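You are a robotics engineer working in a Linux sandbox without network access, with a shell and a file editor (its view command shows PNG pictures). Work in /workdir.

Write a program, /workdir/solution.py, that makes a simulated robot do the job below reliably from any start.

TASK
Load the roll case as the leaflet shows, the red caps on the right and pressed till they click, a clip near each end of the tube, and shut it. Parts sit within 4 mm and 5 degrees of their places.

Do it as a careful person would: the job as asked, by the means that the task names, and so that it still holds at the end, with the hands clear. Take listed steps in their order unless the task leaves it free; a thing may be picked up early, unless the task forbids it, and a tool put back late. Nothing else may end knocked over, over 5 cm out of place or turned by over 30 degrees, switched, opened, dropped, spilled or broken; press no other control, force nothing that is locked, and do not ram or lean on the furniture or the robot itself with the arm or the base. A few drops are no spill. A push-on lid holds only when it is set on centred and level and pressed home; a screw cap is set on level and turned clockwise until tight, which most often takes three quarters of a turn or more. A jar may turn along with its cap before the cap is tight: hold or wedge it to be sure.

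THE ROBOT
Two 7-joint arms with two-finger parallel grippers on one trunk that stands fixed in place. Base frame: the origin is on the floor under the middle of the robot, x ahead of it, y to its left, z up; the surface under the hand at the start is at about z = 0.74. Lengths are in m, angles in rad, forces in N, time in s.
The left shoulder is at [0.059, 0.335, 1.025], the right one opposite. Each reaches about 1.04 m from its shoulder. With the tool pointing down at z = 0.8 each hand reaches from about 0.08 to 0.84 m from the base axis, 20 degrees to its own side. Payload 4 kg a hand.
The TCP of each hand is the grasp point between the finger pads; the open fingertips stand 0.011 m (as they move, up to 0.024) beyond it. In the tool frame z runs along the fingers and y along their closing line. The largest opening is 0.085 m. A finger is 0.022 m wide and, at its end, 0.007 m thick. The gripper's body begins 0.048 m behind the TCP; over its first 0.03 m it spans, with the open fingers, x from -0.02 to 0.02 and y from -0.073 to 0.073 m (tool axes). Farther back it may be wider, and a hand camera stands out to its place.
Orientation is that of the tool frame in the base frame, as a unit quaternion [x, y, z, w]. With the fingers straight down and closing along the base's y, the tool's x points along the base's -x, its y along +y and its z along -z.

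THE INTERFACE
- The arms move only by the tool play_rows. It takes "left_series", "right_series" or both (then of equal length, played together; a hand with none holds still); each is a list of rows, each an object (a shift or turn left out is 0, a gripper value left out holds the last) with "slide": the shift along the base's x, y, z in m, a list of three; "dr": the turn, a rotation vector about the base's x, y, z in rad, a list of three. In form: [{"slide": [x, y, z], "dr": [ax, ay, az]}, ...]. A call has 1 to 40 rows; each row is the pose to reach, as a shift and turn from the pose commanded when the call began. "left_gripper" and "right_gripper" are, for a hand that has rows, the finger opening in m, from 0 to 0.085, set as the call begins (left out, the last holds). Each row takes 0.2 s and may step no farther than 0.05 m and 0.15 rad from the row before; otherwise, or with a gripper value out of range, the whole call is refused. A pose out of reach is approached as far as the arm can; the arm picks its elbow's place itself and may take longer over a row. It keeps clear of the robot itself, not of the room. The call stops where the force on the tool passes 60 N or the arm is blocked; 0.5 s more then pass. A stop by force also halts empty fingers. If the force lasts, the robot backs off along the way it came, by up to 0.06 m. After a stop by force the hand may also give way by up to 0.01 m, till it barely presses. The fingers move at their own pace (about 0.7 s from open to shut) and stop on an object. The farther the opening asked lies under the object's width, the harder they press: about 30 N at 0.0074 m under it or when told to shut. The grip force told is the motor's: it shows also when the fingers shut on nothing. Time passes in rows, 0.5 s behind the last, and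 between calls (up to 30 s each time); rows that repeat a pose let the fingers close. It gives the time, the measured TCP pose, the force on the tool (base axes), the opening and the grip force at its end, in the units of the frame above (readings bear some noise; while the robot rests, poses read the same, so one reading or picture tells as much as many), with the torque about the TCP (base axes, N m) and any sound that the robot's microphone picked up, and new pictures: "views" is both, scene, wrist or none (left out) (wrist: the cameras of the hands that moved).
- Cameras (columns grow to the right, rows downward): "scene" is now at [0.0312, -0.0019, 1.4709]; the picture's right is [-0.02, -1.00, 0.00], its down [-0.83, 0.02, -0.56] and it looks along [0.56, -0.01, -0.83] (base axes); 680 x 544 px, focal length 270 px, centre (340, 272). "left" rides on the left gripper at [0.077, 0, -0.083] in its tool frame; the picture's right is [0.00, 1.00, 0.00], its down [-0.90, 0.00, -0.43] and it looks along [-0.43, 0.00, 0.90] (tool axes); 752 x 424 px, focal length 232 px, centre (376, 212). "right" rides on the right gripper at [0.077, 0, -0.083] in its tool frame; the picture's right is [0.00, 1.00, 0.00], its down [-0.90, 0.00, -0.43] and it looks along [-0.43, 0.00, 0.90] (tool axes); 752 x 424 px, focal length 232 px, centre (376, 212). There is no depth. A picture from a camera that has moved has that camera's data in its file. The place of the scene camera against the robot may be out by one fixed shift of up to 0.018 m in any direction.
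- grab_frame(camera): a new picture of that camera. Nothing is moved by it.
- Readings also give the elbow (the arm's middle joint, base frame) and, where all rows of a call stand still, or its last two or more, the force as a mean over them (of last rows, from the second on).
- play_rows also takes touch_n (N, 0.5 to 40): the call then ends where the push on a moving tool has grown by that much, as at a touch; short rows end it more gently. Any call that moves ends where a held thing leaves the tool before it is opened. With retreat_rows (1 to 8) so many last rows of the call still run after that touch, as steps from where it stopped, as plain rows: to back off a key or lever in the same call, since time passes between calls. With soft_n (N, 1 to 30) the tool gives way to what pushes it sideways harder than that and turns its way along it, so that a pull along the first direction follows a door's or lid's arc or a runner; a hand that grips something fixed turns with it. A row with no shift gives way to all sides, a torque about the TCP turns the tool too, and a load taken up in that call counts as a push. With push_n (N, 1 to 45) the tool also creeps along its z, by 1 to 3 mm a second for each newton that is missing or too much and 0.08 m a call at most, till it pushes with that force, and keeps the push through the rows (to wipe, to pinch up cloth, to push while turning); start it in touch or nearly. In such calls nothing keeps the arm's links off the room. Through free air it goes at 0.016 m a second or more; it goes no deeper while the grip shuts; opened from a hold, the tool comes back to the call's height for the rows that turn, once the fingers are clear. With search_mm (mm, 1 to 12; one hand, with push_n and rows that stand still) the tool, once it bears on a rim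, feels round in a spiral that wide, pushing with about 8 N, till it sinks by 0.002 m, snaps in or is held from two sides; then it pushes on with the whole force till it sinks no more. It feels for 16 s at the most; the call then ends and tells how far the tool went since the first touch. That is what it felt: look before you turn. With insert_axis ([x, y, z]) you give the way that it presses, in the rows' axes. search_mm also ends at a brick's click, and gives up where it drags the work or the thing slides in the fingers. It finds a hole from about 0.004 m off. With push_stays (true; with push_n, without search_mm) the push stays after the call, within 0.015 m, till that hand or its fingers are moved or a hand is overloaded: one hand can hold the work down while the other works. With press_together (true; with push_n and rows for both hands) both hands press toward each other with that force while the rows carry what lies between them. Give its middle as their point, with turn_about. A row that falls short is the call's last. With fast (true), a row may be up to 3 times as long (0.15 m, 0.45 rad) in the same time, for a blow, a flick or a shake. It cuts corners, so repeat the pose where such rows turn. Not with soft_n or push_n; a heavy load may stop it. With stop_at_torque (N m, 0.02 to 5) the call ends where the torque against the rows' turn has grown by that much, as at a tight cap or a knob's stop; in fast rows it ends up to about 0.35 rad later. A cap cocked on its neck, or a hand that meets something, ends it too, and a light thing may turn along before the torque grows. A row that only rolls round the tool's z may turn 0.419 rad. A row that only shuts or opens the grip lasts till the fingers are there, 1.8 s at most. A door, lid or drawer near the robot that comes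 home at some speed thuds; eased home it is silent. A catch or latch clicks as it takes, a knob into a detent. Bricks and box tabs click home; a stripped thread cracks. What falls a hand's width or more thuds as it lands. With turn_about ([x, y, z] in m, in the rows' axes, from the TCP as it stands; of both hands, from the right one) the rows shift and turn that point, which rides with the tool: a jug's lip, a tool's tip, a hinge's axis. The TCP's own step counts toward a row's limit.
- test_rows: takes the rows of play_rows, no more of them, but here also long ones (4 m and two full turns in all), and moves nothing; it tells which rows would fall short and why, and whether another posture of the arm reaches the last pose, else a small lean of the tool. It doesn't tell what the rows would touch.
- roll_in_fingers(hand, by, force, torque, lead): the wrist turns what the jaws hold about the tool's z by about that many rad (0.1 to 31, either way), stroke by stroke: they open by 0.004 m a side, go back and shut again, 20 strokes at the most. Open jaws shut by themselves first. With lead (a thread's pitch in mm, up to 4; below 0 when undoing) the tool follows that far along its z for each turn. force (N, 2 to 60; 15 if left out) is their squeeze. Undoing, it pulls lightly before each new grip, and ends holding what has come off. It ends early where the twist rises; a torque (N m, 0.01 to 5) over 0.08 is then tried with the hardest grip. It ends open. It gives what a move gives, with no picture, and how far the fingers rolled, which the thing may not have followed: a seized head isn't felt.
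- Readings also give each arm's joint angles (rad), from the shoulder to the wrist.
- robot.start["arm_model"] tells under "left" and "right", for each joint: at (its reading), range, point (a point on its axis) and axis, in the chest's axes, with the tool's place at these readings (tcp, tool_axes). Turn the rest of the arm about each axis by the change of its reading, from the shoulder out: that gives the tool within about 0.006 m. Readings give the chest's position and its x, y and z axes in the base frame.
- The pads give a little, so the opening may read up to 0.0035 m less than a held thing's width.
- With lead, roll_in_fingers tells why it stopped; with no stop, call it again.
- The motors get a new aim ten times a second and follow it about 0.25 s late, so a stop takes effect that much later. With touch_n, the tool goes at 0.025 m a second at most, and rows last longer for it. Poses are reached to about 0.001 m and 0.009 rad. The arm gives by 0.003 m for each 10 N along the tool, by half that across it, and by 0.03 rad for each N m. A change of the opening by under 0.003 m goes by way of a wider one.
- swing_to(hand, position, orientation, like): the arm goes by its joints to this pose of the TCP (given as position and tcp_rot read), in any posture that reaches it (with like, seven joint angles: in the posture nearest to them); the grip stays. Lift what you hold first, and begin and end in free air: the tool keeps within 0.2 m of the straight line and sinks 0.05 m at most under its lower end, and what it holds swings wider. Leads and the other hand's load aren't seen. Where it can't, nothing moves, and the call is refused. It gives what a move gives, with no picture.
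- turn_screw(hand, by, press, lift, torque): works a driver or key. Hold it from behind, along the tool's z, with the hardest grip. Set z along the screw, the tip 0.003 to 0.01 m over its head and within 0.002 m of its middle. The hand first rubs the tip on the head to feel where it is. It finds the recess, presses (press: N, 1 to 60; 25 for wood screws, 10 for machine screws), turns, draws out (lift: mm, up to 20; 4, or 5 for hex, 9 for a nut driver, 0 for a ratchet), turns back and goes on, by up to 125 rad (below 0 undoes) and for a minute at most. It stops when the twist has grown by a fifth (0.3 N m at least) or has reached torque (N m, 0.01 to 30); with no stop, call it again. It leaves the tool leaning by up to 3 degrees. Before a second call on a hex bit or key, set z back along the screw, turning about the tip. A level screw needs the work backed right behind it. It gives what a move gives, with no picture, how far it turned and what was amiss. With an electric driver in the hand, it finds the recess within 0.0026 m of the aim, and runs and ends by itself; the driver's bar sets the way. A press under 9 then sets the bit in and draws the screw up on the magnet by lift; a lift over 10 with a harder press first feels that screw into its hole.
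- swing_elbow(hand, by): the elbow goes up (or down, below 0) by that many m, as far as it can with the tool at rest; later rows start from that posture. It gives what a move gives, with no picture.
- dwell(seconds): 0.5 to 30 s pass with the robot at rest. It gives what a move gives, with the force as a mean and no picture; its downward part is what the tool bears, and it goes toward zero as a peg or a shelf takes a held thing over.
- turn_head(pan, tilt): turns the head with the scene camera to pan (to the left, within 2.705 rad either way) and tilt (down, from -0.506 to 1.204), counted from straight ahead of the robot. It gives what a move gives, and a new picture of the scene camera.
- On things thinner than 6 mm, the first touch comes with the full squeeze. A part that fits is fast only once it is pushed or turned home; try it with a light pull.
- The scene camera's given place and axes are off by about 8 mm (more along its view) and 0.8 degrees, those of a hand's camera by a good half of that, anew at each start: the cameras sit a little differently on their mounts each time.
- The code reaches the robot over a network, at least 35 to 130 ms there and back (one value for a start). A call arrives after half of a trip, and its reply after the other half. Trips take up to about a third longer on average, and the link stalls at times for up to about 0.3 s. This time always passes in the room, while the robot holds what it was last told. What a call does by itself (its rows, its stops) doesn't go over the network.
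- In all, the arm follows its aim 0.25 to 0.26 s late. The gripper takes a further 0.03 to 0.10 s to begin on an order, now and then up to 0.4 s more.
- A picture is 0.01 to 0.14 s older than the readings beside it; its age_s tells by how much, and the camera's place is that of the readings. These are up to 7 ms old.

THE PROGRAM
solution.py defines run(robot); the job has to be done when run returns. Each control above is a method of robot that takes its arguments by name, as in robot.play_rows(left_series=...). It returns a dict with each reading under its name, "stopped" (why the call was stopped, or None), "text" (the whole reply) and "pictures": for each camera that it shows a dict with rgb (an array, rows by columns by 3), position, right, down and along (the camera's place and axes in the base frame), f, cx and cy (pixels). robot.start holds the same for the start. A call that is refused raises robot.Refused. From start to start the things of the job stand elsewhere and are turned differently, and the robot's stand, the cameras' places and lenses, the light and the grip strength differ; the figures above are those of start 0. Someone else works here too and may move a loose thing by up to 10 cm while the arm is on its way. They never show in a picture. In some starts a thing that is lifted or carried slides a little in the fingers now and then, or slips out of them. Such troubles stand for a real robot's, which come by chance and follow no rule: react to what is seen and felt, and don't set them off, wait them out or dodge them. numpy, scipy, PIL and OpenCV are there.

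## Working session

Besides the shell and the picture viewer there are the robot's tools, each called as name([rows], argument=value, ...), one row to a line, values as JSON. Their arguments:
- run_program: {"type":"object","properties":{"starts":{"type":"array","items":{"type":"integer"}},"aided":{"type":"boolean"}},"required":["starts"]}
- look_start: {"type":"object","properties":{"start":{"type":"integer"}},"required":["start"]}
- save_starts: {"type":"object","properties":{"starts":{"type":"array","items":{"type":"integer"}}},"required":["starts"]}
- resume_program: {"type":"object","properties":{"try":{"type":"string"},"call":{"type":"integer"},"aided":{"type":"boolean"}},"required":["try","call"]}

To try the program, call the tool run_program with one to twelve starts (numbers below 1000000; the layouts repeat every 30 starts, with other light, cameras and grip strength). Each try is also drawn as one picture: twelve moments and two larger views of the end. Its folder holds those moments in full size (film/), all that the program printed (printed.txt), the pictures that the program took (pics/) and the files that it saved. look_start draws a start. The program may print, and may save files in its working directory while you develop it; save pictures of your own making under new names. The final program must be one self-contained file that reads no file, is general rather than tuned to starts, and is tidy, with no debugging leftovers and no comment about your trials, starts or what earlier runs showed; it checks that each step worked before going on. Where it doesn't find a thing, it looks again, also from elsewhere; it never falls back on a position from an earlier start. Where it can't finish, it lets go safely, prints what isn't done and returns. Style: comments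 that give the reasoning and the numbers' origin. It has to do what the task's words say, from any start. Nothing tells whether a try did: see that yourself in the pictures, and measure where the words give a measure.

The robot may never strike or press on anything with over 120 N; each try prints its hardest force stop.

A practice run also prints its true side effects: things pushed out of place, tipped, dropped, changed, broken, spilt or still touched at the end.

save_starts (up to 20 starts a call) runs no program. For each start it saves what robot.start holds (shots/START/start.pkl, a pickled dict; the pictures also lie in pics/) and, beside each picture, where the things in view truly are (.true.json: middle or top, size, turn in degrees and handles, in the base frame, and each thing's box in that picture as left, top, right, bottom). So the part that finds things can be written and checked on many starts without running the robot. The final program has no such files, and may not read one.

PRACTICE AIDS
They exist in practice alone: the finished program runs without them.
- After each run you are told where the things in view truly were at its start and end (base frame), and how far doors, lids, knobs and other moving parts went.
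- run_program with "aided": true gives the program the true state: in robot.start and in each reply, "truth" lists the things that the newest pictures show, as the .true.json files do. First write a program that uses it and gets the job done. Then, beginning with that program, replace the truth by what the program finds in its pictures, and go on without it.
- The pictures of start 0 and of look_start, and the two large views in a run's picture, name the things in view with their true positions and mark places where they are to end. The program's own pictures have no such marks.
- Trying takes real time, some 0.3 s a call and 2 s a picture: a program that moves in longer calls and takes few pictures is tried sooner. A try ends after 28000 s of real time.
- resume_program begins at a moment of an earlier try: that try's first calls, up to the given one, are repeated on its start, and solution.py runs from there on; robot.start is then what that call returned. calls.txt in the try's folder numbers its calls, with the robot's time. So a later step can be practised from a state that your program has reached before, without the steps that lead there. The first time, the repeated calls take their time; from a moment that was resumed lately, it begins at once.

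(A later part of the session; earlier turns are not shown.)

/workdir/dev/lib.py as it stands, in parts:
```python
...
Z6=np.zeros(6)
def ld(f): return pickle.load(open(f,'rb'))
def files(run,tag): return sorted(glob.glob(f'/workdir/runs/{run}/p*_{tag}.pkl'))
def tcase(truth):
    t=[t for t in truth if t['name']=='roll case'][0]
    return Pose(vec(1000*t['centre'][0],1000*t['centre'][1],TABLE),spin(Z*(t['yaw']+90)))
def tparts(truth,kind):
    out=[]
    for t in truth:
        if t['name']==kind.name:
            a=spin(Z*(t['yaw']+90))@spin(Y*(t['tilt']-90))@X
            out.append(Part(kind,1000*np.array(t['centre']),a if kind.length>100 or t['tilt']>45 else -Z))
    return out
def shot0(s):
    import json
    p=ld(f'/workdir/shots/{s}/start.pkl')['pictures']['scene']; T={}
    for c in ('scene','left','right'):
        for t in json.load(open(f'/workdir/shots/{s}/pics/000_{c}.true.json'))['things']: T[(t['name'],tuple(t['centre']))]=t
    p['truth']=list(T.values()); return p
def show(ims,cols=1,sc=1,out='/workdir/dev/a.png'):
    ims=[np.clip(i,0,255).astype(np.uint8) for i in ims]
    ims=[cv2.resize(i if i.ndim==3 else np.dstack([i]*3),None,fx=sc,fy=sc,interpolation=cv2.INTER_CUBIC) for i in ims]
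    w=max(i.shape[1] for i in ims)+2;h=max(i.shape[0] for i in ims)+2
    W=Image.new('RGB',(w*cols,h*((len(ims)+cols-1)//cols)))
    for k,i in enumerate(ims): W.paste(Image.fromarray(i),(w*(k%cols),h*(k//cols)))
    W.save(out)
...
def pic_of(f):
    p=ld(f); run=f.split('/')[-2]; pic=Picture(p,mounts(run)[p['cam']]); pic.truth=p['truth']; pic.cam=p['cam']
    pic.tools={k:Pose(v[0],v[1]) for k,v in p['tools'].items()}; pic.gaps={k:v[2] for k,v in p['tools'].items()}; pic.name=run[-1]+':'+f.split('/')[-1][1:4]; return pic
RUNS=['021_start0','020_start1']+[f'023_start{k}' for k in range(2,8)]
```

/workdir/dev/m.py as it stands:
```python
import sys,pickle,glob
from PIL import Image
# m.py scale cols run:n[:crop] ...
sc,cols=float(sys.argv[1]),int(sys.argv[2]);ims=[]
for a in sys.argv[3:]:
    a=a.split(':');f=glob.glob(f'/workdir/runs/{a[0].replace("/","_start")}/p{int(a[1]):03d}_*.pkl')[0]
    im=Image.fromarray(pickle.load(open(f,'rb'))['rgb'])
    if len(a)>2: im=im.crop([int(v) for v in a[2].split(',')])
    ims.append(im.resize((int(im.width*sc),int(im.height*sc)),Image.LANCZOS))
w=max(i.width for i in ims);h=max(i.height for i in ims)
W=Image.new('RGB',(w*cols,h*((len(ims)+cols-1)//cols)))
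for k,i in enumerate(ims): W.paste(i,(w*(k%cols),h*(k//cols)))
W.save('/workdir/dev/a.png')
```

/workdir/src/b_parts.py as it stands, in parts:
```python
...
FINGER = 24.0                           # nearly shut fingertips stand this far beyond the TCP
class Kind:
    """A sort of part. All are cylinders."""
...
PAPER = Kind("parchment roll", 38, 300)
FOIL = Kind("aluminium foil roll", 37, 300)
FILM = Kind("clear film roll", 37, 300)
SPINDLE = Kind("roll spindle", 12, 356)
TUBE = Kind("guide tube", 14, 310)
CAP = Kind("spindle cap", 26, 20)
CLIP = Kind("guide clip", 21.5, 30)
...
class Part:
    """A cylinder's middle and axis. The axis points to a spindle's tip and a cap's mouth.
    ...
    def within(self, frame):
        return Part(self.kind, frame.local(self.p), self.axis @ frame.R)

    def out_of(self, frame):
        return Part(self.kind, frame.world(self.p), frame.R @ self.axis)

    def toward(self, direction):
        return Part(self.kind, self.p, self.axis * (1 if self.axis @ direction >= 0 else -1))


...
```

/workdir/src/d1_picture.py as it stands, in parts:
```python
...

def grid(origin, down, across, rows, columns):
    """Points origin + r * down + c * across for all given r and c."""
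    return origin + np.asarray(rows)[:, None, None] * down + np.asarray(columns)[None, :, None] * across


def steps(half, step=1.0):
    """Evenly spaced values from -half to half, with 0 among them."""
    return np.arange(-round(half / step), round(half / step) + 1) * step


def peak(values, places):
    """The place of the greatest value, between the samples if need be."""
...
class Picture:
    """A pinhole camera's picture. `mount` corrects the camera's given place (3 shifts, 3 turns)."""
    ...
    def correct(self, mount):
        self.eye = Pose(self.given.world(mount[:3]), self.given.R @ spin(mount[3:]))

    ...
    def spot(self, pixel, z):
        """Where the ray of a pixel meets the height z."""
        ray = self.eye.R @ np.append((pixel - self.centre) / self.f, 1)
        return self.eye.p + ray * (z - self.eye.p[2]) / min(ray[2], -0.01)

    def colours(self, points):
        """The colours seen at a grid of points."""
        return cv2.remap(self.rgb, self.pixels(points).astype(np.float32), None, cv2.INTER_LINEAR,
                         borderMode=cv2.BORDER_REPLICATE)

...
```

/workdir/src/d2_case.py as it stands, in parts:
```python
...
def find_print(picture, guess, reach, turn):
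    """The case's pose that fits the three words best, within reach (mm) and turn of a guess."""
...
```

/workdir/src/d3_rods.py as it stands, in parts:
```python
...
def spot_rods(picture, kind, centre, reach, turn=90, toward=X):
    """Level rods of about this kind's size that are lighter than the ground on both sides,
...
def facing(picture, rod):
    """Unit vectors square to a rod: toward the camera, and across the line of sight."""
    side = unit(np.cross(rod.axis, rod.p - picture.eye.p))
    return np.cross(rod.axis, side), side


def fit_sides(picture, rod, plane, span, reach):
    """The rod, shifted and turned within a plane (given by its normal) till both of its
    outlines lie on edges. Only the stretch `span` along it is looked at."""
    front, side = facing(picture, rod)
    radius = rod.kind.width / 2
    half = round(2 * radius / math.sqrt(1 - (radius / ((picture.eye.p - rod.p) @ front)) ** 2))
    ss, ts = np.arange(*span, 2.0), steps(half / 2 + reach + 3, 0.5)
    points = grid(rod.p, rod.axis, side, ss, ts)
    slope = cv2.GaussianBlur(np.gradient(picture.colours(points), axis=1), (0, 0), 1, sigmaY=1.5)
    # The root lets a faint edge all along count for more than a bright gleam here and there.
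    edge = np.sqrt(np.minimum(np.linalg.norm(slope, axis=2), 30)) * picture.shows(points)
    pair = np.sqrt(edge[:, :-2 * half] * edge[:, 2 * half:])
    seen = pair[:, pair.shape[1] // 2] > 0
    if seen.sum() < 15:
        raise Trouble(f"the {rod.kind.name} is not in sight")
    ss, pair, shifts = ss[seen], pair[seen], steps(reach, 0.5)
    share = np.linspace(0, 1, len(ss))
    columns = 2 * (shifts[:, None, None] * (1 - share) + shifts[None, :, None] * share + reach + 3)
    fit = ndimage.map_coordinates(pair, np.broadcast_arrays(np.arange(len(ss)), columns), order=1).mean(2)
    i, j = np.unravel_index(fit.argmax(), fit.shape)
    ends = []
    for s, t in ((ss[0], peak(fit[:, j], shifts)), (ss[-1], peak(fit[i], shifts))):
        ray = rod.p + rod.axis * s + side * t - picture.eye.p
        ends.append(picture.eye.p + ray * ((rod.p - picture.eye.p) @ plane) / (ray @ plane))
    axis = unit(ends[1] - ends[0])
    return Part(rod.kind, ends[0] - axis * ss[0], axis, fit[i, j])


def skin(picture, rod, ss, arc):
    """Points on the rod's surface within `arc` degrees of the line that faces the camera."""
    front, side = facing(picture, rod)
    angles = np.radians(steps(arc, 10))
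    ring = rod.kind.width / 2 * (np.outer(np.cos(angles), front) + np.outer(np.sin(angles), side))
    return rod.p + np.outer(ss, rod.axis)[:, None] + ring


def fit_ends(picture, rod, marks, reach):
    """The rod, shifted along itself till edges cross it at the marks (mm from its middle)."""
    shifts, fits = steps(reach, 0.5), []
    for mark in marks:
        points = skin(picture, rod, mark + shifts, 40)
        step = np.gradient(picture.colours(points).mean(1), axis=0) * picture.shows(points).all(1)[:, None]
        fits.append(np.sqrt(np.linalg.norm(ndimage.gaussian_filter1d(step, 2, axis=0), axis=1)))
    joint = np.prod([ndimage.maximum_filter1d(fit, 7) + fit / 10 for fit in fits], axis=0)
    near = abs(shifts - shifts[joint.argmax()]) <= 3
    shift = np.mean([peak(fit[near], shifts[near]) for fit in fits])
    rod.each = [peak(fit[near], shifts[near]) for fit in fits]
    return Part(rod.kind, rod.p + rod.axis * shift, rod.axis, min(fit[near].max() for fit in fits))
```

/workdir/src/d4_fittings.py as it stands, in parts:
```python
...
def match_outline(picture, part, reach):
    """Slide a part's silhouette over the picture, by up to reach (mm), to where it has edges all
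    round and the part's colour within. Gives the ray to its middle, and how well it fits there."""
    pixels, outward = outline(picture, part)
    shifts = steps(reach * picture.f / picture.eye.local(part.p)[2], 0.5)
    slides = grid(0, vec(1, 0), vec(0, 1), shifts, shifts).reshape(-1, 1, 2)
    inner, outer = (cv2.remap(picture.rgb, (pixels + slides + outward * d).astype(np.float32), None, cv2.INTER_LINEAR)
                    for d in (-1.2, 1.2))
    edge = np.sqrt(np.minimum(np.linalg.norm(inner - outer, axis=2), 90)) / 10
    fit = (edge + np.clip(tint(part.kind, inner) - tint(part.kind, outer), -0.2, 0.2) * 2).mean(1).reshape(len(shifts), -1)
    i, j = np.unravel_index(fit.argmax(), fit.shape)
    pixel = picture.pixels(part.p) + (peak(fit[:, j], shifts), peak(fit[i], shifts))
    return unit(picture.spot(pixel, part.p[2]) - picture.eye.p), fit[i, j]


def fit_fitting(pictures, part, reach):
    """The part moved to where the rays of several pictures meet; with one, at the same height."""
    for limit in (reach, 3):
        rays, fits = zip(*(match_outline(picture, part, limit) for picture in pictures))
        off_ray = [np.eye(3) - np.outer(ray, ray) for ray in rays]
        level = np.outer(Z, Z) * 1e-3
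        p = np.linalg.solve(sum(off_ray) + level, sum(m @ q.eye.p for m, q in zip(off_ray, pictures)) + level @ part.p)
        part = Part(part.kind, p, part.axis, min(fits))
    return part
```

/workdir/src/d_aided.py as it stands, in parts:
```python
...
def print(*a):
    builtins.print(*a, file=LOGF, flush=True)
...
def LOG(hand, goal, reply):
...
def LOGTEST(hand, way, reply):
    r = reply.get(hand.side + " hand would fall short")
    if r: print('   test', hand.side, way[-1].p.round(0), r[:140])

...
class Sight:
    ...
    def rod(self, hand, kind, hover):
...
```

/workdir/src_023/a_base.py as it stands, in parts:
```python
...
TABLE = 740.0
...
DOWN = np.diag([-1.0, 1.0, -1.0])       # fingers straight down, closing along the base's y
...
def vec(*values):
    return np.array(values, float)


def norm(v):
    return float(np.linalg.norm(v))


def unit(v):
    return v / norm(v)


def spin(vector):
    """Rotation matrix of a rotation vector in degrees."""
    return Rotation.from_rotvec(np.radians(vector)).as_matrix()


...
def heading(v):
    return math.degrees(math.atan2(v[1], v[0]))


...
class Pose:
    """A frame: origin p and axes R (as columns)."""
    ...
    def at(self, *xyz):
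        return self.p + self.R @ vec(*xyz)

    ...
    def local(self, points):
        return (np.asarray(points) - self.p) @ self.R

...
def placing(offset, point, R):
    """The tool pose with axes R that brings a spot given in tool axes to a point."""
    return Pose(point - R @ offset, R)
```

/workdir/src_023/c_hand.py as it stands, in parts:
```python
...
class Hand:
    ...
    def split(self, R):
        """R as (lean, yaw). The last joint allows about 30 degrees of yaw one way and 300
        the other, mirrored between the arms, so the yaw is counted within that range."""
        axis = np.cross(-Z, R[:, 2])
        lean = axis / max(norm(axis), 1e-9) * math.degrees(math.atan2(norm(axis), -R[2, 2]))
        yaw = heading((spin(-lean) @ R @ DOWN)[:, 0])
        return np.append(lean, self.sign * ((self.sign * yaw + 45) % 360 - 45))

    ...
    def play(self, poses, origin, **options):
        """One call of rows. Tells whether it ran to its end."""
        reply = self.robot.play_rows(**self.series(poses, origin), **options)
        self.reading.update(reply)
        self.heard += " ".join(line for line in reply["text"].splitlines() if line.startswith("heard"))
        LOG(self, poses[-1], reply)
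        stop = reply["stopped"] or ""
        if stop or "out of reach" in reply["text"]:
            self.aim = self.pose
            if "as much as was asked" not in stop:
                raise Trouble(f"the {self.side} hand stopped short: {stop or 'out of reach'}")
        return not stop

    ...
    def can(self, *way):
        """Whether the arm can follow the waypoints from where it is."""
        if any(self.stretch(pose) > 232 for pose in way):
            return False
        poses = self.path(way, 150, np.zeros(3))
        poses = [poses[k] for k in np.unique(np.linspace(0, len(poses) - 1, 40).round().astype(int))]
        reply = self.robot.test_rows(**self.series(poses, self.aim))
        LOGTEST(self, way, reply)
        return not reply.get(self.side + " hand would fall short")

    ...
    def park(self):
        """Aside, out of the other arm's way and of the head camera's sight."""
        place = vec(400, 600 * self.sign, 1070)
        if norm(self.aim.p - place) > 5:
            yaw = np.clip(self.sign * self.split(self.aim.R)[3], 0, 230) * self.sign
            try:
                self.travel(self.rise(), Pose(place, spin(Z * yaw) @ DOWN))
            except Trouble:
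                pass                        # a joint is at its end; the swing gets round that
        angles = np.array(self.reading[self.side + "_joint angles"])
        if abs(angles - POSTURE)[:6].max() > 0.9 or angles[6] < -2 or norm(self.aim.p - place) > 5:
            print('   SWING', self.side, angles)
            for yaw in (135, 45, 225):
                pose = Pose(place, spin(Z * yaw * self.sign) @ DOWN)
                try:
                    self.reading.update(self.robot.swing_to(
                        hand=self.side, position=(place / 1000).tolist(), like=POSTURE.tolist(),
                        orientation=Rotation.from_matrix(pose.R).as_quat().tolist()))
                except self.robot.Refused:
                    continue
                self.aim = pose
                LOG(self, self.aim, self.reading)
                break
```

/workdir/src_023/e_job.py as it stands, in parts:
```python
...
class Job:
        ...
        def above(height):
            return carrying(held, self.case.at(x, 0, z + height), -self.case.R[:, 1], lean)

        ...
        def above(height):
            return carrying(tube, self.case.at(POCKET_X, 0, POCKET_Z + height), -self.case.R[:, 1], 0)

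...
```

View /workdir/dev/a.png

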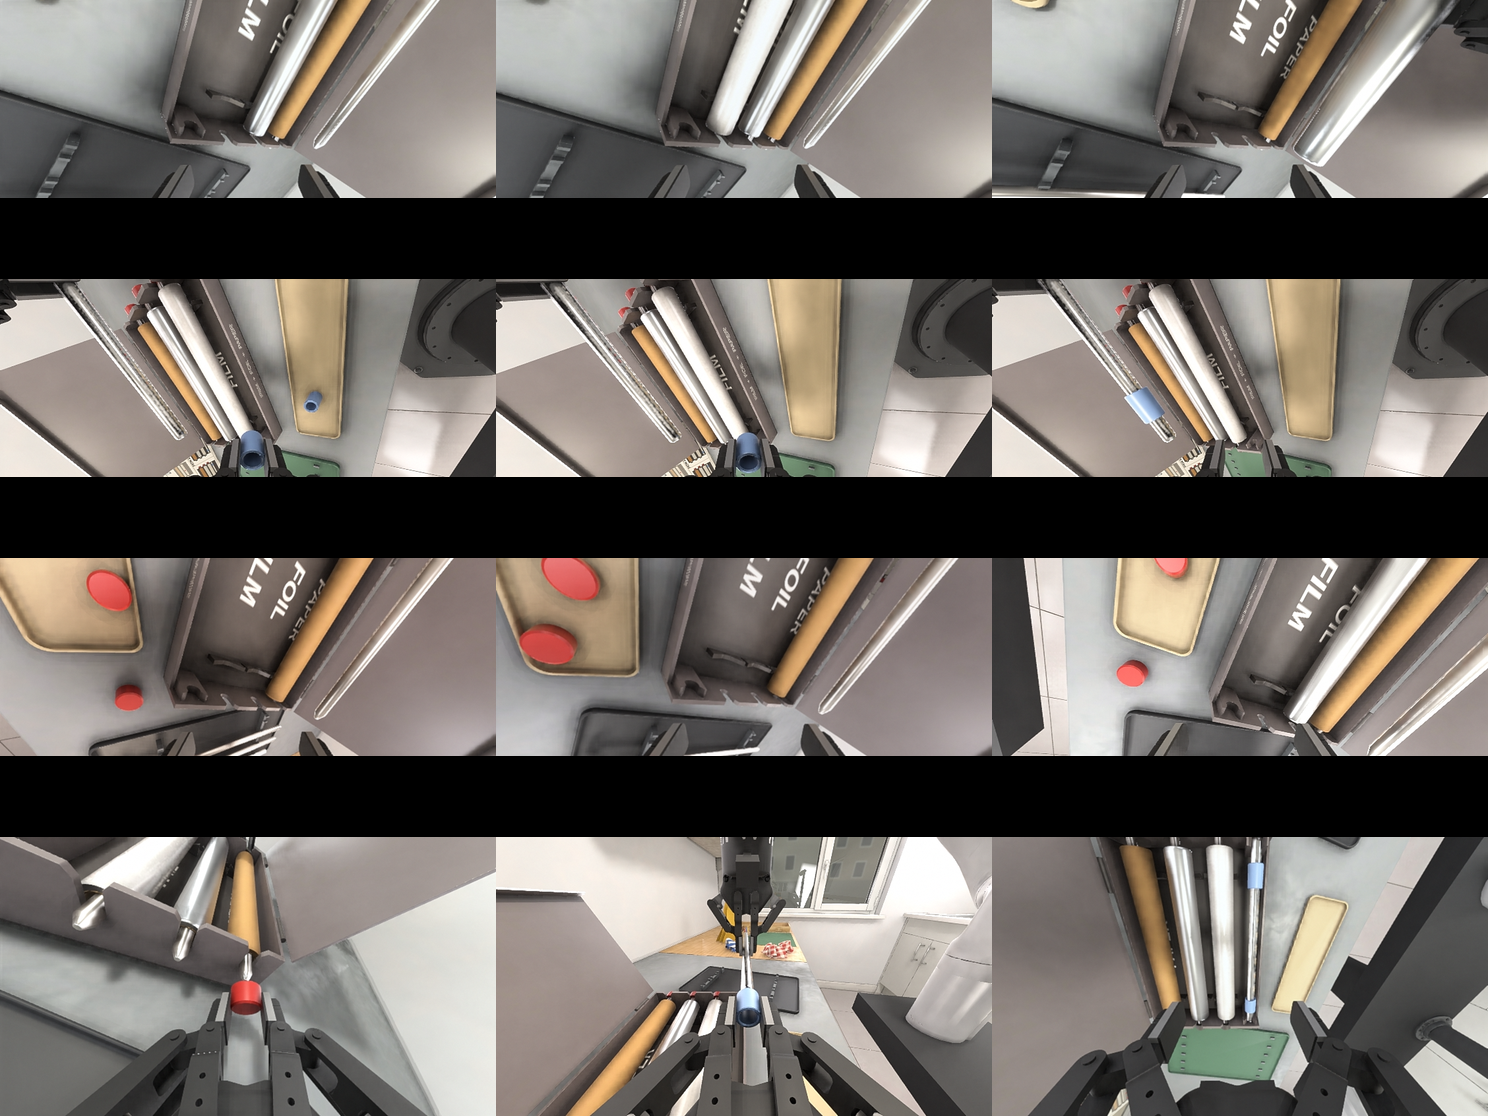

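```bash
cd /workdir; python - <<'EOF'
s=open('src/d3_rods.py').read()
s=s.replace('''def fit_sides(picture, rod, plane, span, reach):
    """The rod, shifted and turned within a plane (given by its normal) till both of its
    outlines lie on edges. Only the stretch `span` along it is looked at."""''','''def fit_sides(picture, rod, plane, span, reach, pivot=None):
    """The rod, shifted and turned within a plane (given by its normal) till both of its
    outlines lie on edges. Only the stretch `span` along it is looked at. At the pivot,
    where fingers hold it, it cannot be far off."""''')
s=s.replace('''    i, j = np.unravel_index(fit.argmax(), fit.shape)
    ends = []''','''    if pivot is not None:
        share = (pivot - ss[0]) / (ss[-1] - ss[0])
        fit -= np.maximum(abs(shifts[:, None] * (1 - share) + shifts * share) - 3, 0) / 10
    i, j = np.unravel_index(fit.argmax(), fit.shape)
    ends = []''')
open('src/d3_rods.py','w').write(s)
EOF
cat > dev/t7.py <<'EOF'
exec(open('/workdir/dev/lib.py').read())
rng=np.random.default_rng(0);R={};ims=[]
for run in RUNS:
  for f in files(run,'right_held')+files(run,'left_held'):
    pic=pic_of(f); hs='left' if pic.cam=='right' else 'right'; tool=pic.tools[hs]
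    T=[q for k in (PAPER,FOIL,FILM,SPINDLE,TUBE) for q in tparts(pic.truth,k) if q.p[2]>830]
    if not T: continue
    q=T[0]; sp=q.kind is SPINDLE; L=q.kind.length/2
    nom=Part(q.kind,vec(148 if sp else 0,0,15 if q.kind.width<20 else 11),X).out_of(tool).toward(Y*(1 if hs=='right' else -1))
    a=fit_sides(pic,nom,tool.R[:,1],(max(L-200,30),L-12),30 if sp else 16,-148 if sp else 0)
    b=fit_ends(pic,a,(L,),15) if not sp else fit_ends(pic,Part(Kind('',5,356),a.p,a.axis),(L,),15)
    d=tool.local(b.p)-tool.local(q.p); tilt=np.degrees(np.arcsin((b.axis@tool.R)[2]))
    R.setdefault(q.kind.name,[]).append([d@(nom.axis@tool.R),d[2],tilt,a.score,b.score])
    if sp: print(pic.name,np.array(R[q.kind.name][-1]),tool.local(q.p),end=' | ' if len(R[q.kind.name])%2 else '\n')
    if q.kind.width<20: ims.append(pic.colours(grid(b.p,facing(pic,b)[1],b.axis,steps(15,.5),np.arange(L-110,L+20,.5)))); ims[-1][:8,220]=(255,0,0); ims[-1][[30-int(q.kind.width),30+int(q.kind.width)],::10]=(255,0,0)
for k,v in R.items(): v=np.array(v); print(k,len(v),'\n  mean',np.median(v,0),'std',v.std(0),'\n  min',v.min(0),'max',v.max(0))
show(ims,4,1.4)
EOF
time python dev/t7.py
```

```text
0:022 [ 1.03 -2.    1.15  4.87  4.16] [148.29   0.77  17.04] | 0:036 [0.45 0.18 0.34 5.12 4.51] [149.31   0.41  16.64]
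0:050 [0.36 0.56 3.34 5.31 4.51] [146.71   0.51  23.35] | 1:022 [ 0.82 -0.84  0.    4.67  3.8 ] [147.69   0.32  15.29]
1:036 [0.82 0.94 0.08 4.92 3.74] [148.8    0.43  15.15] | 1:050 [ 0.73 -0.33  1.41  5.36  3.79] [148.53  -0.76  18.68]
2:024 [-14.71  -3.17   1.1    4.75   1.42] [148.04  -0.12  15.31] | 2:040 [-14.37  -3.01   1.23   4.24   1.14] [147.54  -0.11  16.06]
2:056 [-12.8   -1.27   0.6    4.2    0.76] [148.78   0.38  16.33] | 3:023 [-0.39  0.43  0.04  4.43  4.67] [148.12   0.23  14.88]
3:039 [-0.91  0.14  0.01  4.13  5.13] [148.62  -0.34  15.99] | 3:055 [-0.43 -0.59  2.65  4.65  4.57] [146.87  -0.48  19.6 ]
4:024 [-15.76  -0.63   0.46   4.86   0.  ] [148.95   0.32  13.78] | 4:040 [-15.89  -1.83   0.52   4.12   0.  ] [149.04   0.15  15.12]
4:056 [-15.7   -0.06   0.09   3.88   0.  ] [148.68   0.49  15.13] | 5:024 [-7.63 -0.52 -0.04  4.83  2.25] [149.2    0.38  15.1 ]
5:040 [-6.84  0.56  0.38  5.08  2.82] [146.51  -0.03  17.43] | 5:056 [-7.17  0.7   0.06  5.47  1.87] [149.4    0.18  16.13]
6:024 [-0.    0.94 -0.46  4.95  5.06] [148.94  -0.13  15.31] | 6:040 [ 1.46  2.73 -0.06  4.95  4.34] [148.16  -0.06  14.36]
6:056 [0.91 2.34 0.08 5.15 4.72] [148.24   0.13  16.56] | Traceback (most recent call last):
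  File "/workdir/dev/t7.py", line 10, in <module>
    a=fit_sides(pic,nom,tool.R[:,1],(max(L-200,30),L-12),30 if sp else 16,-148 if sp else 0)
  File "d3_rods", line 50, in fit_sides
Trouble: the parchment roll is not in sight

real	0m3.635s
user	0m3.572s
sys	0m0.292s
```

View /workdir/dev/a.png

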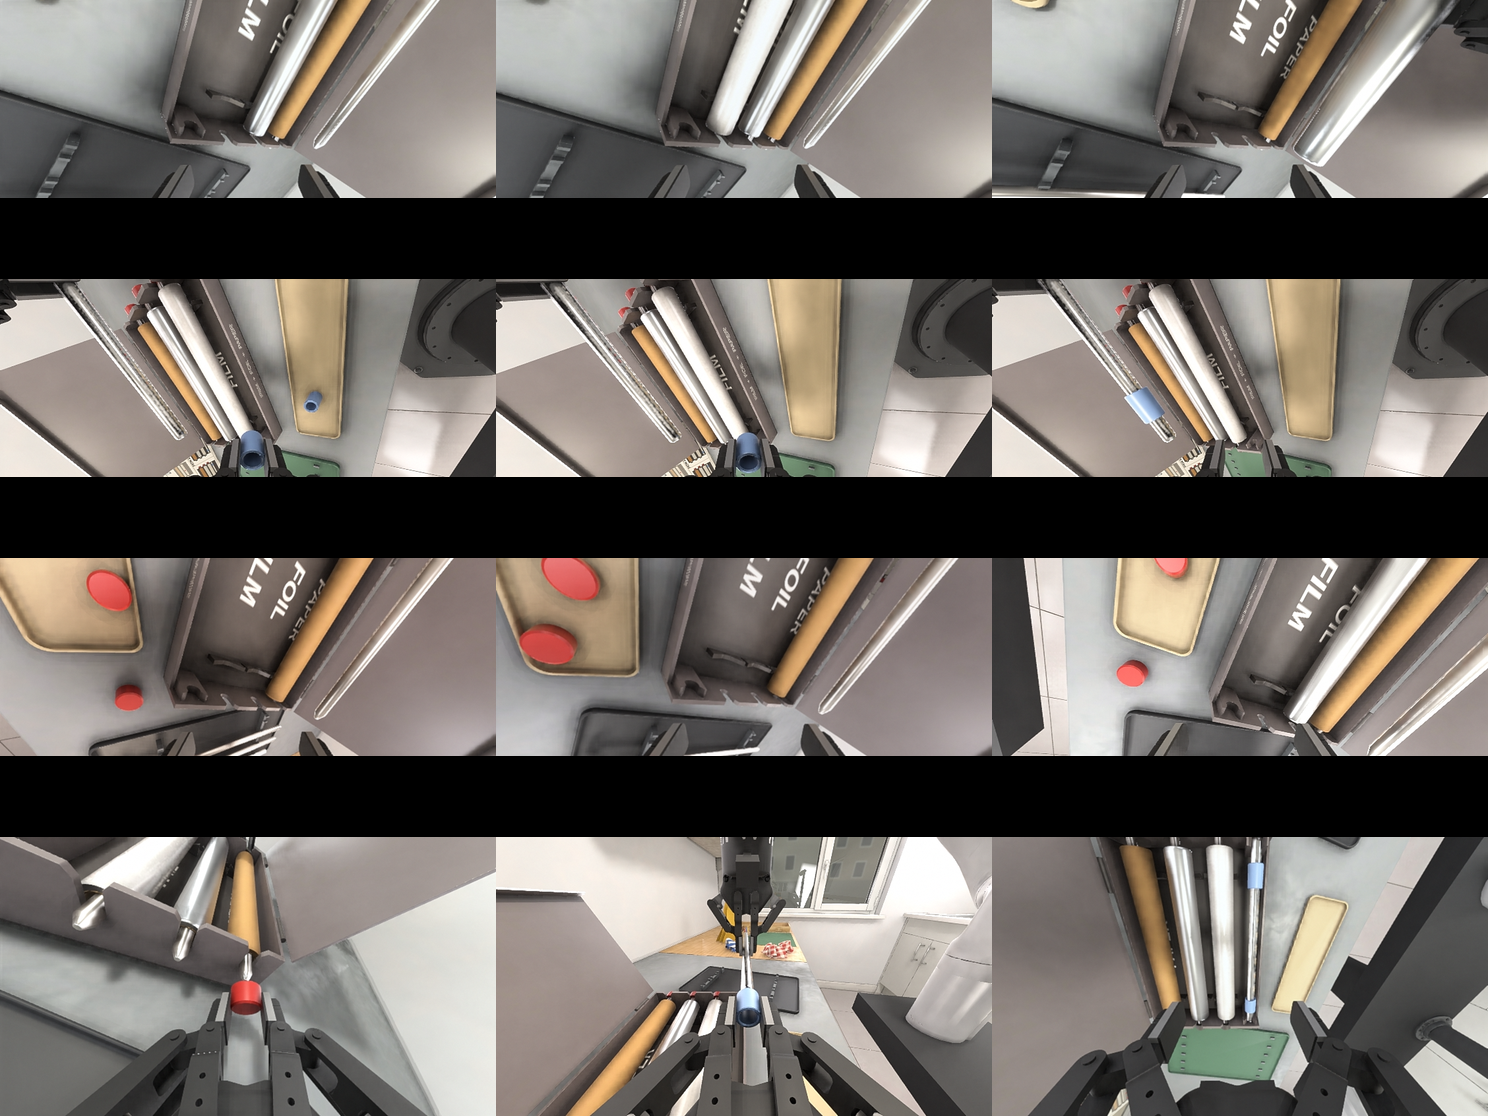

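```bash
cd /workdir; cat > dev/t8.py <<'EOF'
exec(open('/workdir/dev/lib.py').read())
for run in RUNS:
    last=None;o=[]
    for f in sorted(glob.glob(f'/workdir/runs/{run}/p*.pkl')):
        p=ld(f)
        try: t=tcase(p['truth'])
        except: continue
        s=np.r_[t.p[:2],heading(t.R[:,0])]
        if last is not None and abs(s-last).max()>.1: o.append((f.split('/')[-1][1:-4],(s-last).round().tolist()))
        last=s
    print(run,last,o)
EOF
python dev/t8.py; grep -h "AT\|LAID" runs/023_start4/printed.txt | tail -12 | cut -c1-150;  python dev/m.py 1 2 023/4:2 023/6:2
```

```text
021_start0 [582. -36.   2.] []
020_start1 [570. -62. -13.] []
023_start2 [443.  50.  -2.] []
023_start3 [ 577. -114.   11.] []
023_start4 [515. -98.  -3.] [('027_right_laid', [-1.0, 0.0, 0.0]), ('043_right_laid', [1.0, 0.0, 0.0])]
023_start5 [508. -21. -15.] []
023_start6 [534. -45.  -4.] []
023_start7 [ 490. -129.   -1.] []
   AT clear film roll [[-36.1, 0.1, 37.0]]
   AT roll spindle [[78.2, -1.9, 44.0], [21.0, 0.1, 44.0], [-36.9, -1.9, 44.0]]
   AT spindle cap []
   AT guide tube []
   AT guide clip []
   AT parchment roll [[78.9, 4.1, 37.0]]
   AT aluminium foil roll [[19.9, 2.0, 37.0]]
   AT clear film roll [[-36.2, 2.1, 37.0]]
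   AT roll spindle [[79.0, 1.1, 44.0], [21.0, 1.1, 44.0], [-37.1, 1.1, 44.0]]
   AT spindle cap [[-37.0, -172.2, 44.0], [22.0, -172.1, 44.0], [79.1, -171.1, 44.0]]
   AT guide tube [[-89.1, 0.3, 52.0]]
   AT guide clip [[-89.2, -112.8, 51.0], [-90.1, 113.4, 51.0]]
```

View /workdir/dev/a.png

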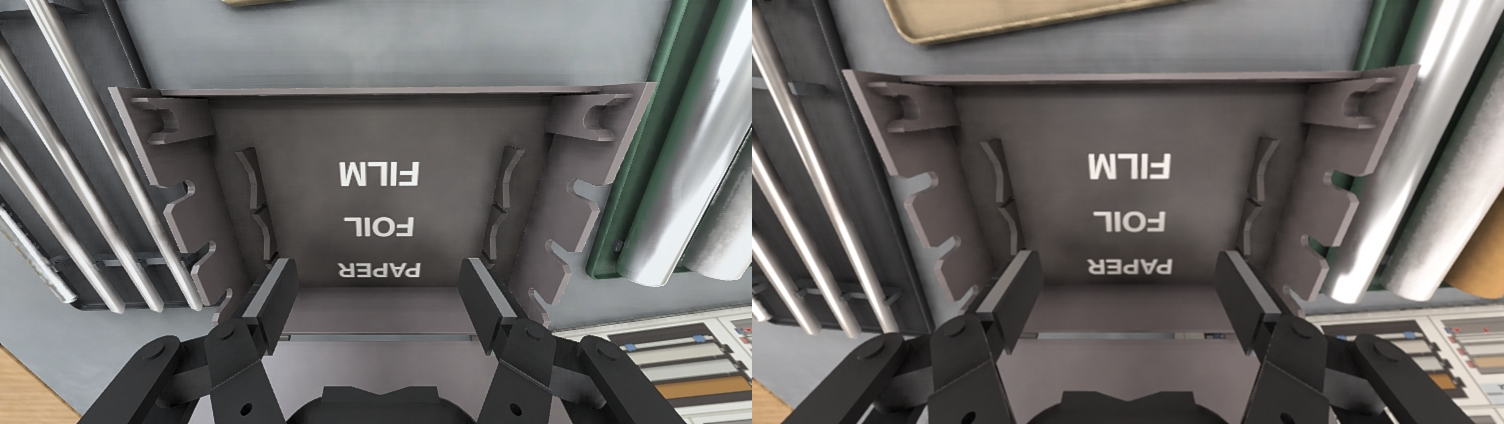

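View /workdir/dev/leaflet.png

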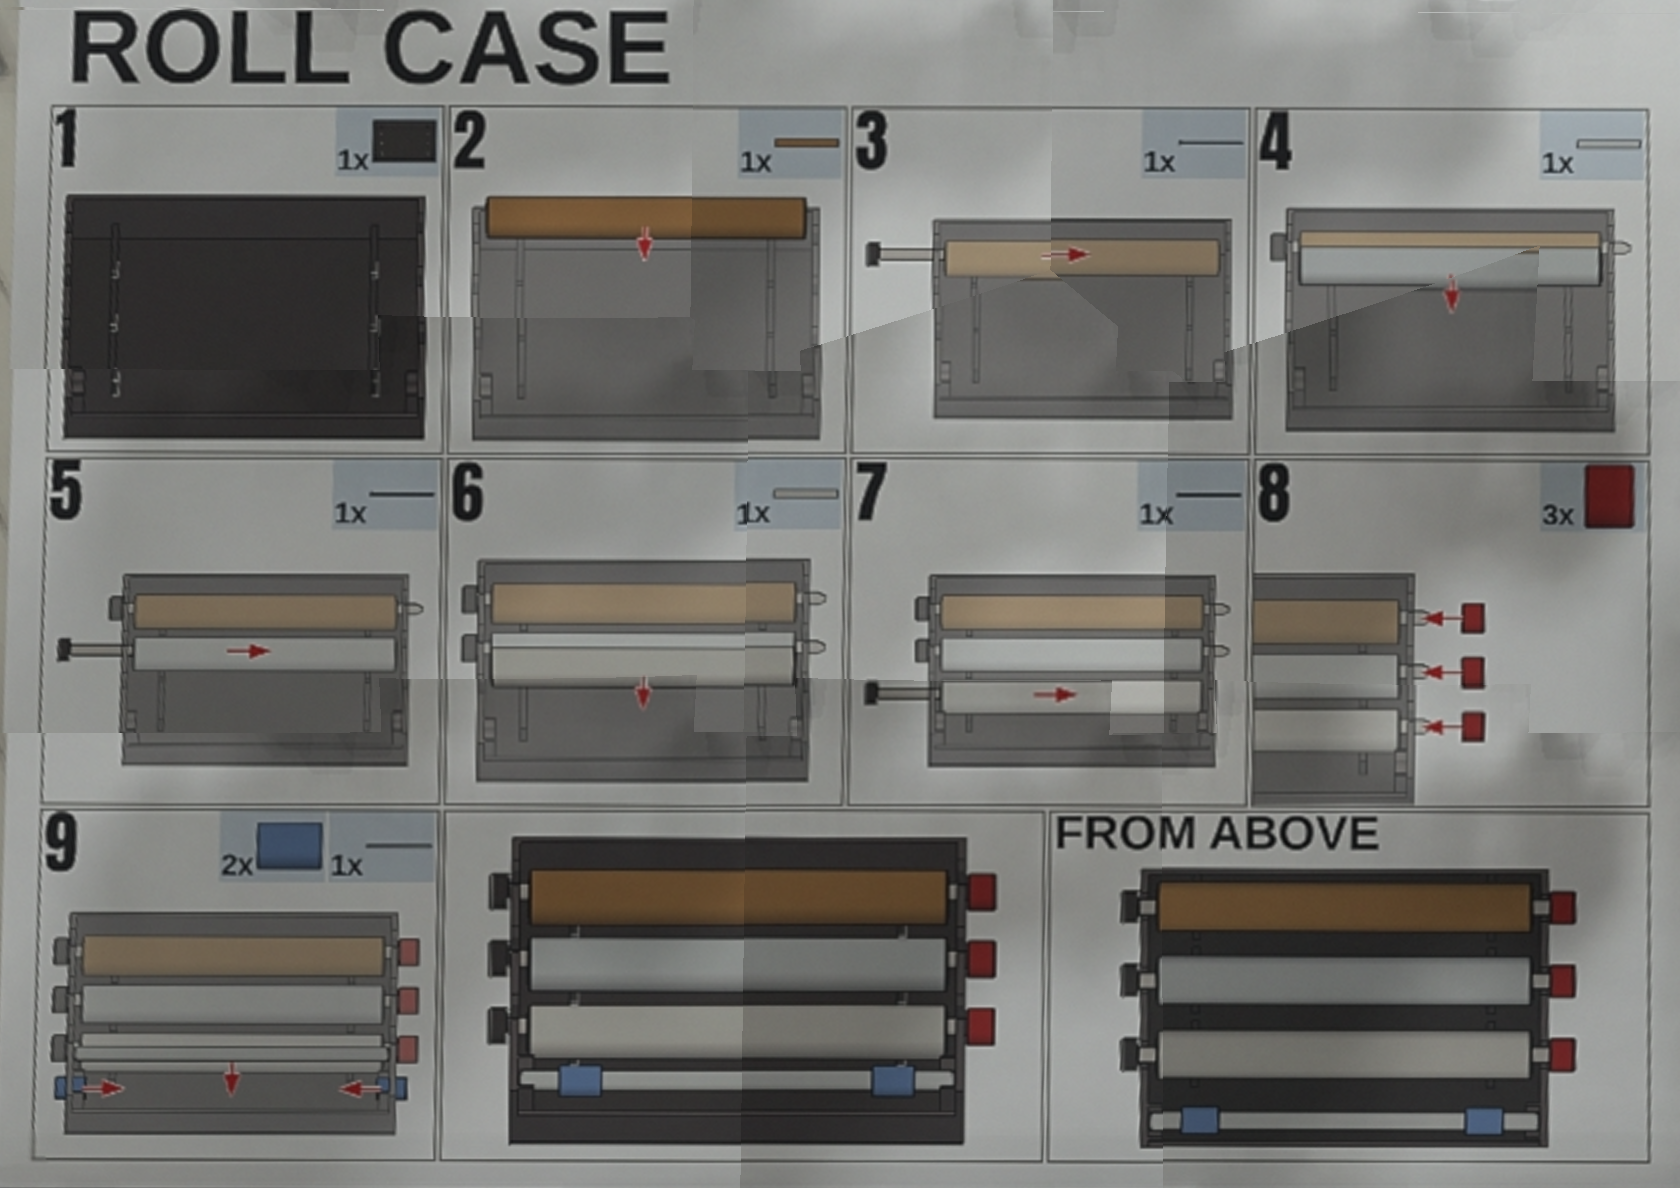

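```bash
cd /workdir; cat > dev/t9.py <<'EOF'
exec(open('/workdir/dev/lib.py').read())
G=Pose(vec(530,0,TABLE),np.eye(3))
def feat(pic,rod):
    c=pic.colours(skin(pic,rod,steps(130,4),70))[...,0]; return np.r_[c.mean(),np.percentile(c,20),np.std(c[:,3:-3])]
D=[];S=[]
def test(p,name):
    t=tcase(p['truth']); pic=Picture(p,Z6); c=find_print(pic,G,240,30); pic.correct(np.r_[(t.p-c.p)@pic.given.R,0,0,0]); out=[]
    T=[q for k in (PAPER,FOIL,FILM) for q in tparts(p['truth'],k)]
    R=spot_rods(pic,FOIL,vec(480,0,762),620,30); F={}
    for r in R[:3]:
        q=min(T,key=lambda q:norm(r.p-q.p)); F[q.kind]=feat(pic,fit_sides(pic,r,Z,(-130,130),6))
    D.append(np.r_[F[FILM]-F[FOIL],R[2].score,R[3].score if len(R)>3 else 0,max(min(norm(r.p-q.p) for q in T) for r in R[:3])])
    T=[q for k in (SPINDLE,TUBE) for q in tparts(p['truth'],k)]
    R=spot_rods(pic,SPINDLE,vec(480,0,764),620,30)
    for r in R[:4]:
        q=min(T,key=lambda q:norm(np.cross(r.p-q.p,q.axis))); a=fit_sides(pic,r,Z,(-130,130),4)
        s=fit_ends(pic,a,(-164,176),45); u=fit_ends(pic,a,(-155,155),45)
        b=s if q.kind is SPINDLE else u
        S.append([q.kind is SPINDLE,s.score,u.score,s.score-u.score,*(b.p-q.p)[:2],r.score,R[4].score if len(R)>4 else 0])
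for s in range(0,30): test(shot0(s),s)
for f in files('024_*','scene_survey'): test(ld(f),f[23:25])
D=np.array(D);S=np.array(S); print('scene film-foil',D.min(0),np.median(D,0),D.max(0))
for k in (1,0): v=S[S[:,0]==k]; print(k,len(v),v.min(0),np.median(v,0),v.max(0))
H=[]
for run in RUNS:
  for f in files(run,'rodtop')+files(run,'rodside'):
    pic=pic_of(f); a,b=tparts(pic.truth,FILM),tparts(pic.truth,FOIL)
    if a and b and pic.tools[pic.cam].p[1]>100 and max(a[0].p[2],b[0].p[2])<765:
        H.append(feat(pic,a[0])-feat(pic,b[0]))
H=np.array(H); print('hand',len(H),H.min(0),np.median(H,0),H.max(0))
EOF
time python dev/t9.py
```

```text
scene film-foil [-23.16 -29.21 -27.02   0.43   0.15   4.43] [  1.9   24.9  -13.03   0.69   0.23   9.6 ] [40.96 44.46  9.29  0.77  0.37 16.97]
1 114 [  1.     0.91   0.49  -0.63 -38.05 -12.2    0.59   0.  ] [ 1.    2.97  1.49  1.12 -0.55 -4.3   0.7   0.16] [1.   4.32 3.08 3.04 8.94 2.31 0.77 0.26]
0 38 [  0.     0.64   1.65  -4.88 -10.05 -13.9    0.52   0.  ] [ 0.    1.8   4.68 -2.82  0.58 -5.88  0.64  0.16] [ 0.    3.78  6.35  1.91 11.    1.62  0.7   0.26]
hand 32 [ 13.7    8.05 -42.28] [ 34.33  58.76 -21.47] [51.48 85.78 16.49]
real	1m1.926s
user	0m57.095s
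sys	0m8.516s
```

```bash
cd /workdir; cat > dev/t10.py <<'EOF'
exec(open('/workdir/dev/lib.py').read())
p=shot0(0); print({t['name'] for t in p['truth']}); 
for t in p['truth']:
    if 'leaf' in t['name'] or 'tray' in t['name']: print(t)
rows=[]
for s in range(30):
    T=shot0(s)['truth']; c=tcase(T)
    L=[t for t in T if 'leaf' in t['name']]
    if L: rows.append(np.r_[c.p[:2],c.local(1000*np.array(L[0]['centre'])),L[0]['yaw']-heading(c.R[:,0])])
if rows: rows=np.array(rows); print(rows.min(0),rows.max(0)); print(rows[np.argsort(rows[:,2])][:8])
EOF
python dev/t10.py
```

```text
{'roll tray', 'clear film roll', 'roll case', 'parchment roll', 'roll spindle', 'guide clip', 'roll case lid', 'spindle cap', 'aluminium foil roll', 'spindle tray', 'guide tube'}
{'name': 'roll tray', 'centre': [0.57, 0.298, 0.745], 'size': [0.22, 0.33, 0.011], 'yaw': -78.0, 'tilt': 0, 'foot_top_z': [0.74, 0.751], 'box': [599, 106, 752, 282]}
{'name': 'spindle tray', 'centre': [0.565, -0.337, 0.752], 'size': [0.21, 0.376, 0.025], 'yaw': -86.0, 'tilt': 0, 'foot_top_z': [0.74, 0.765], 'box': [257, 84, 401, 285]}
```

```bash
cd /workdir; cat > dev/t11.py <<'EOF'
exec(open('/workdir/dev/lib.py').read())
G=Pose(vec(530,0,TABLE),np.eye(3));ims=[]
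for s in range(30):
    p=shot0(s); pic=Picture(p,Z6); c=find_print(pic,G,240,30)
    im=pic.colours(grid(c.p,-c.R[:,0],-c.R[:,1],np.arange(-330,130,3.),np.arange(-600,0,3.)))
    im[110,::3]=(255,0,0); im[110-33,::3]=(0,0,255);im[110-67,::3]=(0,0,255); im[::3,200-54]=(255,0,0); im[::3,200-125]=(255,0,0)
    ims.append(im)
show(ims,6,1.1)
EOF
python dev/t11.py
```

```text
(no output)
```

View /workdir/dev/a.png

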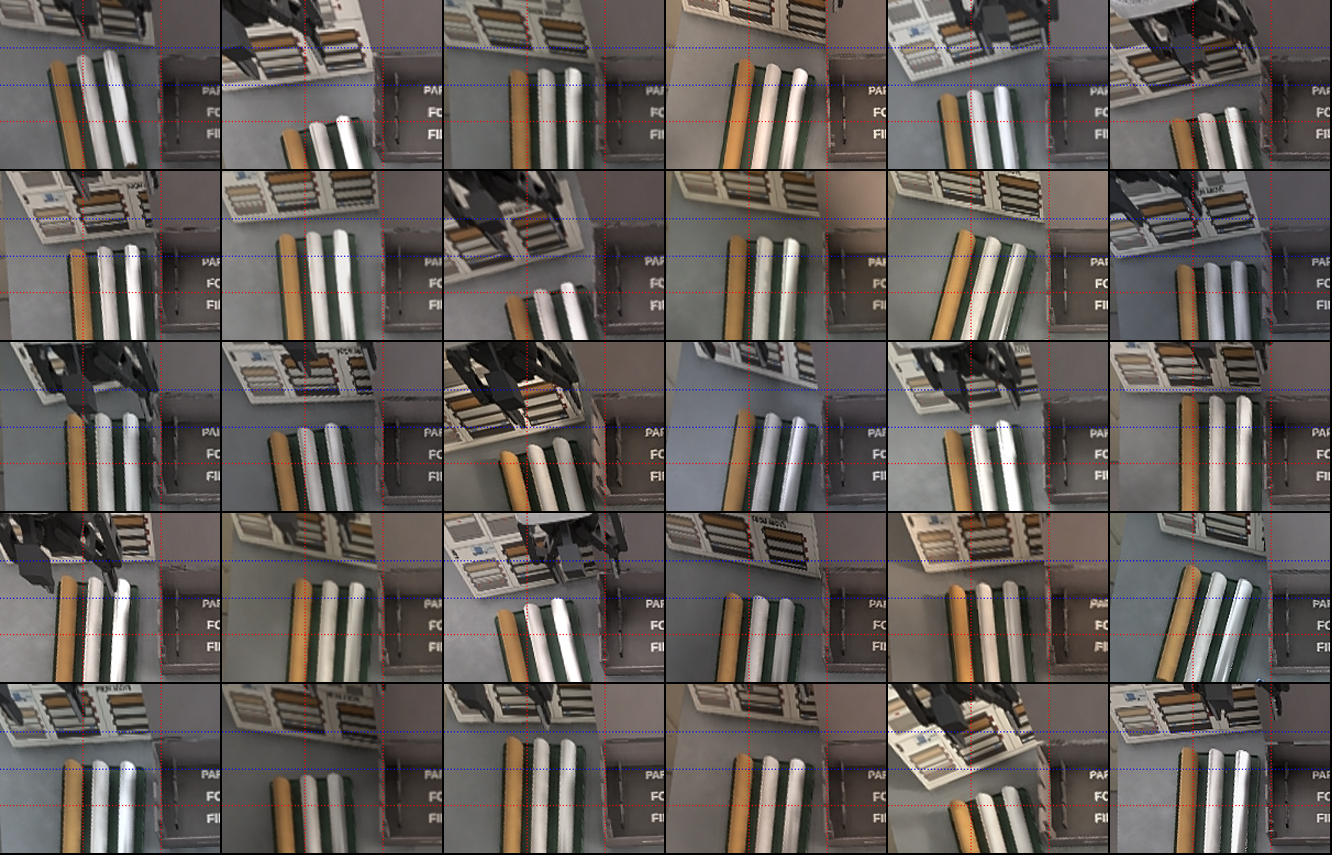

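```bash
cd /workdir; python - <<'EOF'
import re
s=open('src/c_hand.py').read()
s=s.replace("        LOG(self, poses[-1], reply)\n","").replace("        LOGTEST(self, way, reply)\n","").replace("                LOG(self, self.aim, self.reading)\n","")
s=re.sub(r" +print\('   (ELBOW|SWING).*\n","",s)
open('src/c_hand.py','w').write(s)
s=open('src/d1_picture.py').read()
s=s.replace('''def grid(origin, down, across, rows, columns):
    """Points origin + r * down + c * across for all given r and c."""
    return origin + np.asarray(rows)[:, None, None] * down + np.asarray(columns)[None, :, None] * across
''','''def grid(origin, down, right, rows, columns):
    """Points origin + r * down + c * right for all given r and c."""
    return origin + np.asarray(rows)[:, None, None] * down + np.asarray(columns)[None, :, None] * right
''')
s+='''

def meeting(pictures, points):
    """Where the cameras' rays through one point each come nearest to each other."""
    rays = [unit(point - picture.eye.p) for picture, point in zip(pictures, points)]
    off_ray = [np.eye(3) - np.outer(ray, ray) for ray in rays]
    level = np.outer(Z, Z) * 1e-3           # a single ray leaves the height as it is
    return np.linalg.solve(sum(off_ray) + level, sum(m @ p for m, p in zip(off_ray, points)) + level @ points[0])
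'''
open('src/d1_picture.py','w').write(s)
s=open('src/d3_rods.py').read()
s=s.replace("    rod.each = [peak(fit[near], shifts[near]) for fit in fits]\n","")
open('src/d3_rods.py','w').write(s)
s=open('src/d4_fittings.py').read()
s=s.replace('''round and the part's colour within. Gives the ray to its middle, and how well it fits there."""''','''round and the part's colour within. Gives the part there, at the same height."""''')
s=s.replace("    return unit(picture.spot(pixel, part.p[2]) - picture.eye.p), fit[i, j]","    return Part(part.kind, picture.spot(pixel, part.p[2]), part.axis, fit[i, j])")
s=s[:s.index("def fit_fitting")]+'''def fit_fitting(pictures, part, reach):
    """The part moved to where it fits all pictures."""
    for limit in (reach, 3):
        seen = [match_outline(picture, part, limit) for picture in pictures]
        part = Part(part.kind, meeting(pictures, [q.p for q in seen]), part.axis, min(q.score for q in seen))
    return part


def clutter(picture, part, pose):
    """How much is in the way of the open fingers: the edges in their footprints, seen from above."""
    ahead = unit(np.cross(pose.R[:, 1], -Z))
    foot = vec(*pose.at(0, 0, FINGER)[:2], TABLE + 9)
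    near = part.kind.width / 2 + 3
    worst = 0.0
    for side in (1, -1):
        patch = picture.colours(grid(foot, ahead, pose.R[:, 1] * side, steps(15), np.arange(near, near + 14)))
        patch = np.log(cv2.GaussianBlur(patch, (0, 0), 0.8) + 20)
        worst = max(worst, np.percentile(np.linalg.norm(np.gradient(patch, axis=(0, 1)), axis=(0, 3)), 95))
    return worst
'''
open('src/d4_fittings.py','w').write(s)
EOF
cat > dev/t12.py <<'EOF'
exec(open('/workdir/dev/lib.py').read())
ims=[]
for run in RUNS[2:]:
  for kind,side in ((CAP,'right'),(CLIP,'left')):
    F=files(run,side+'_fit')
    for f1,f2 in zip(F[::2],F[1::2]):
        P=[pic_of(f1),pic_of(f2)]; tool=P[1].tools[side]
        q=min(tparts(P[0].truth,kind),key=lambda q:norm(q.p-tool.p)); pic=min(P,key=lambda p:norm((p.eye.p-q.p)[:2]))
        im=pic.colours(grid(vec(*q.p[:2],749),X,Y,steps(45,.6),steps(45,.6))).copy(); c=[]
        for yaw in range(0,180,15):
            pose=placing(Z*FINGER,q.p,spin(Z*yaw)@DOWN); v=clutter(pic,q,pose); c.append(v)
            for s in (1,-1):
                d=pose.R[:,1]*s; a=np.array([75+d[1]*62,75+d[0]*62]).astype(int)
                cv2.circle(im,tuple(map(int,a)),int(min(v*60,9))+1,(0,0,0) if v>.04 else (0,255,0),1)
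        cv2.putText(im,f'{min(c):.3f} {max(c):.3f}',(2,12),0,.4,(255,255,255))
        ims.append(im)
show(ims,8,1.2)
EOF
python dev/t12.py
```

```text
(no output)
```

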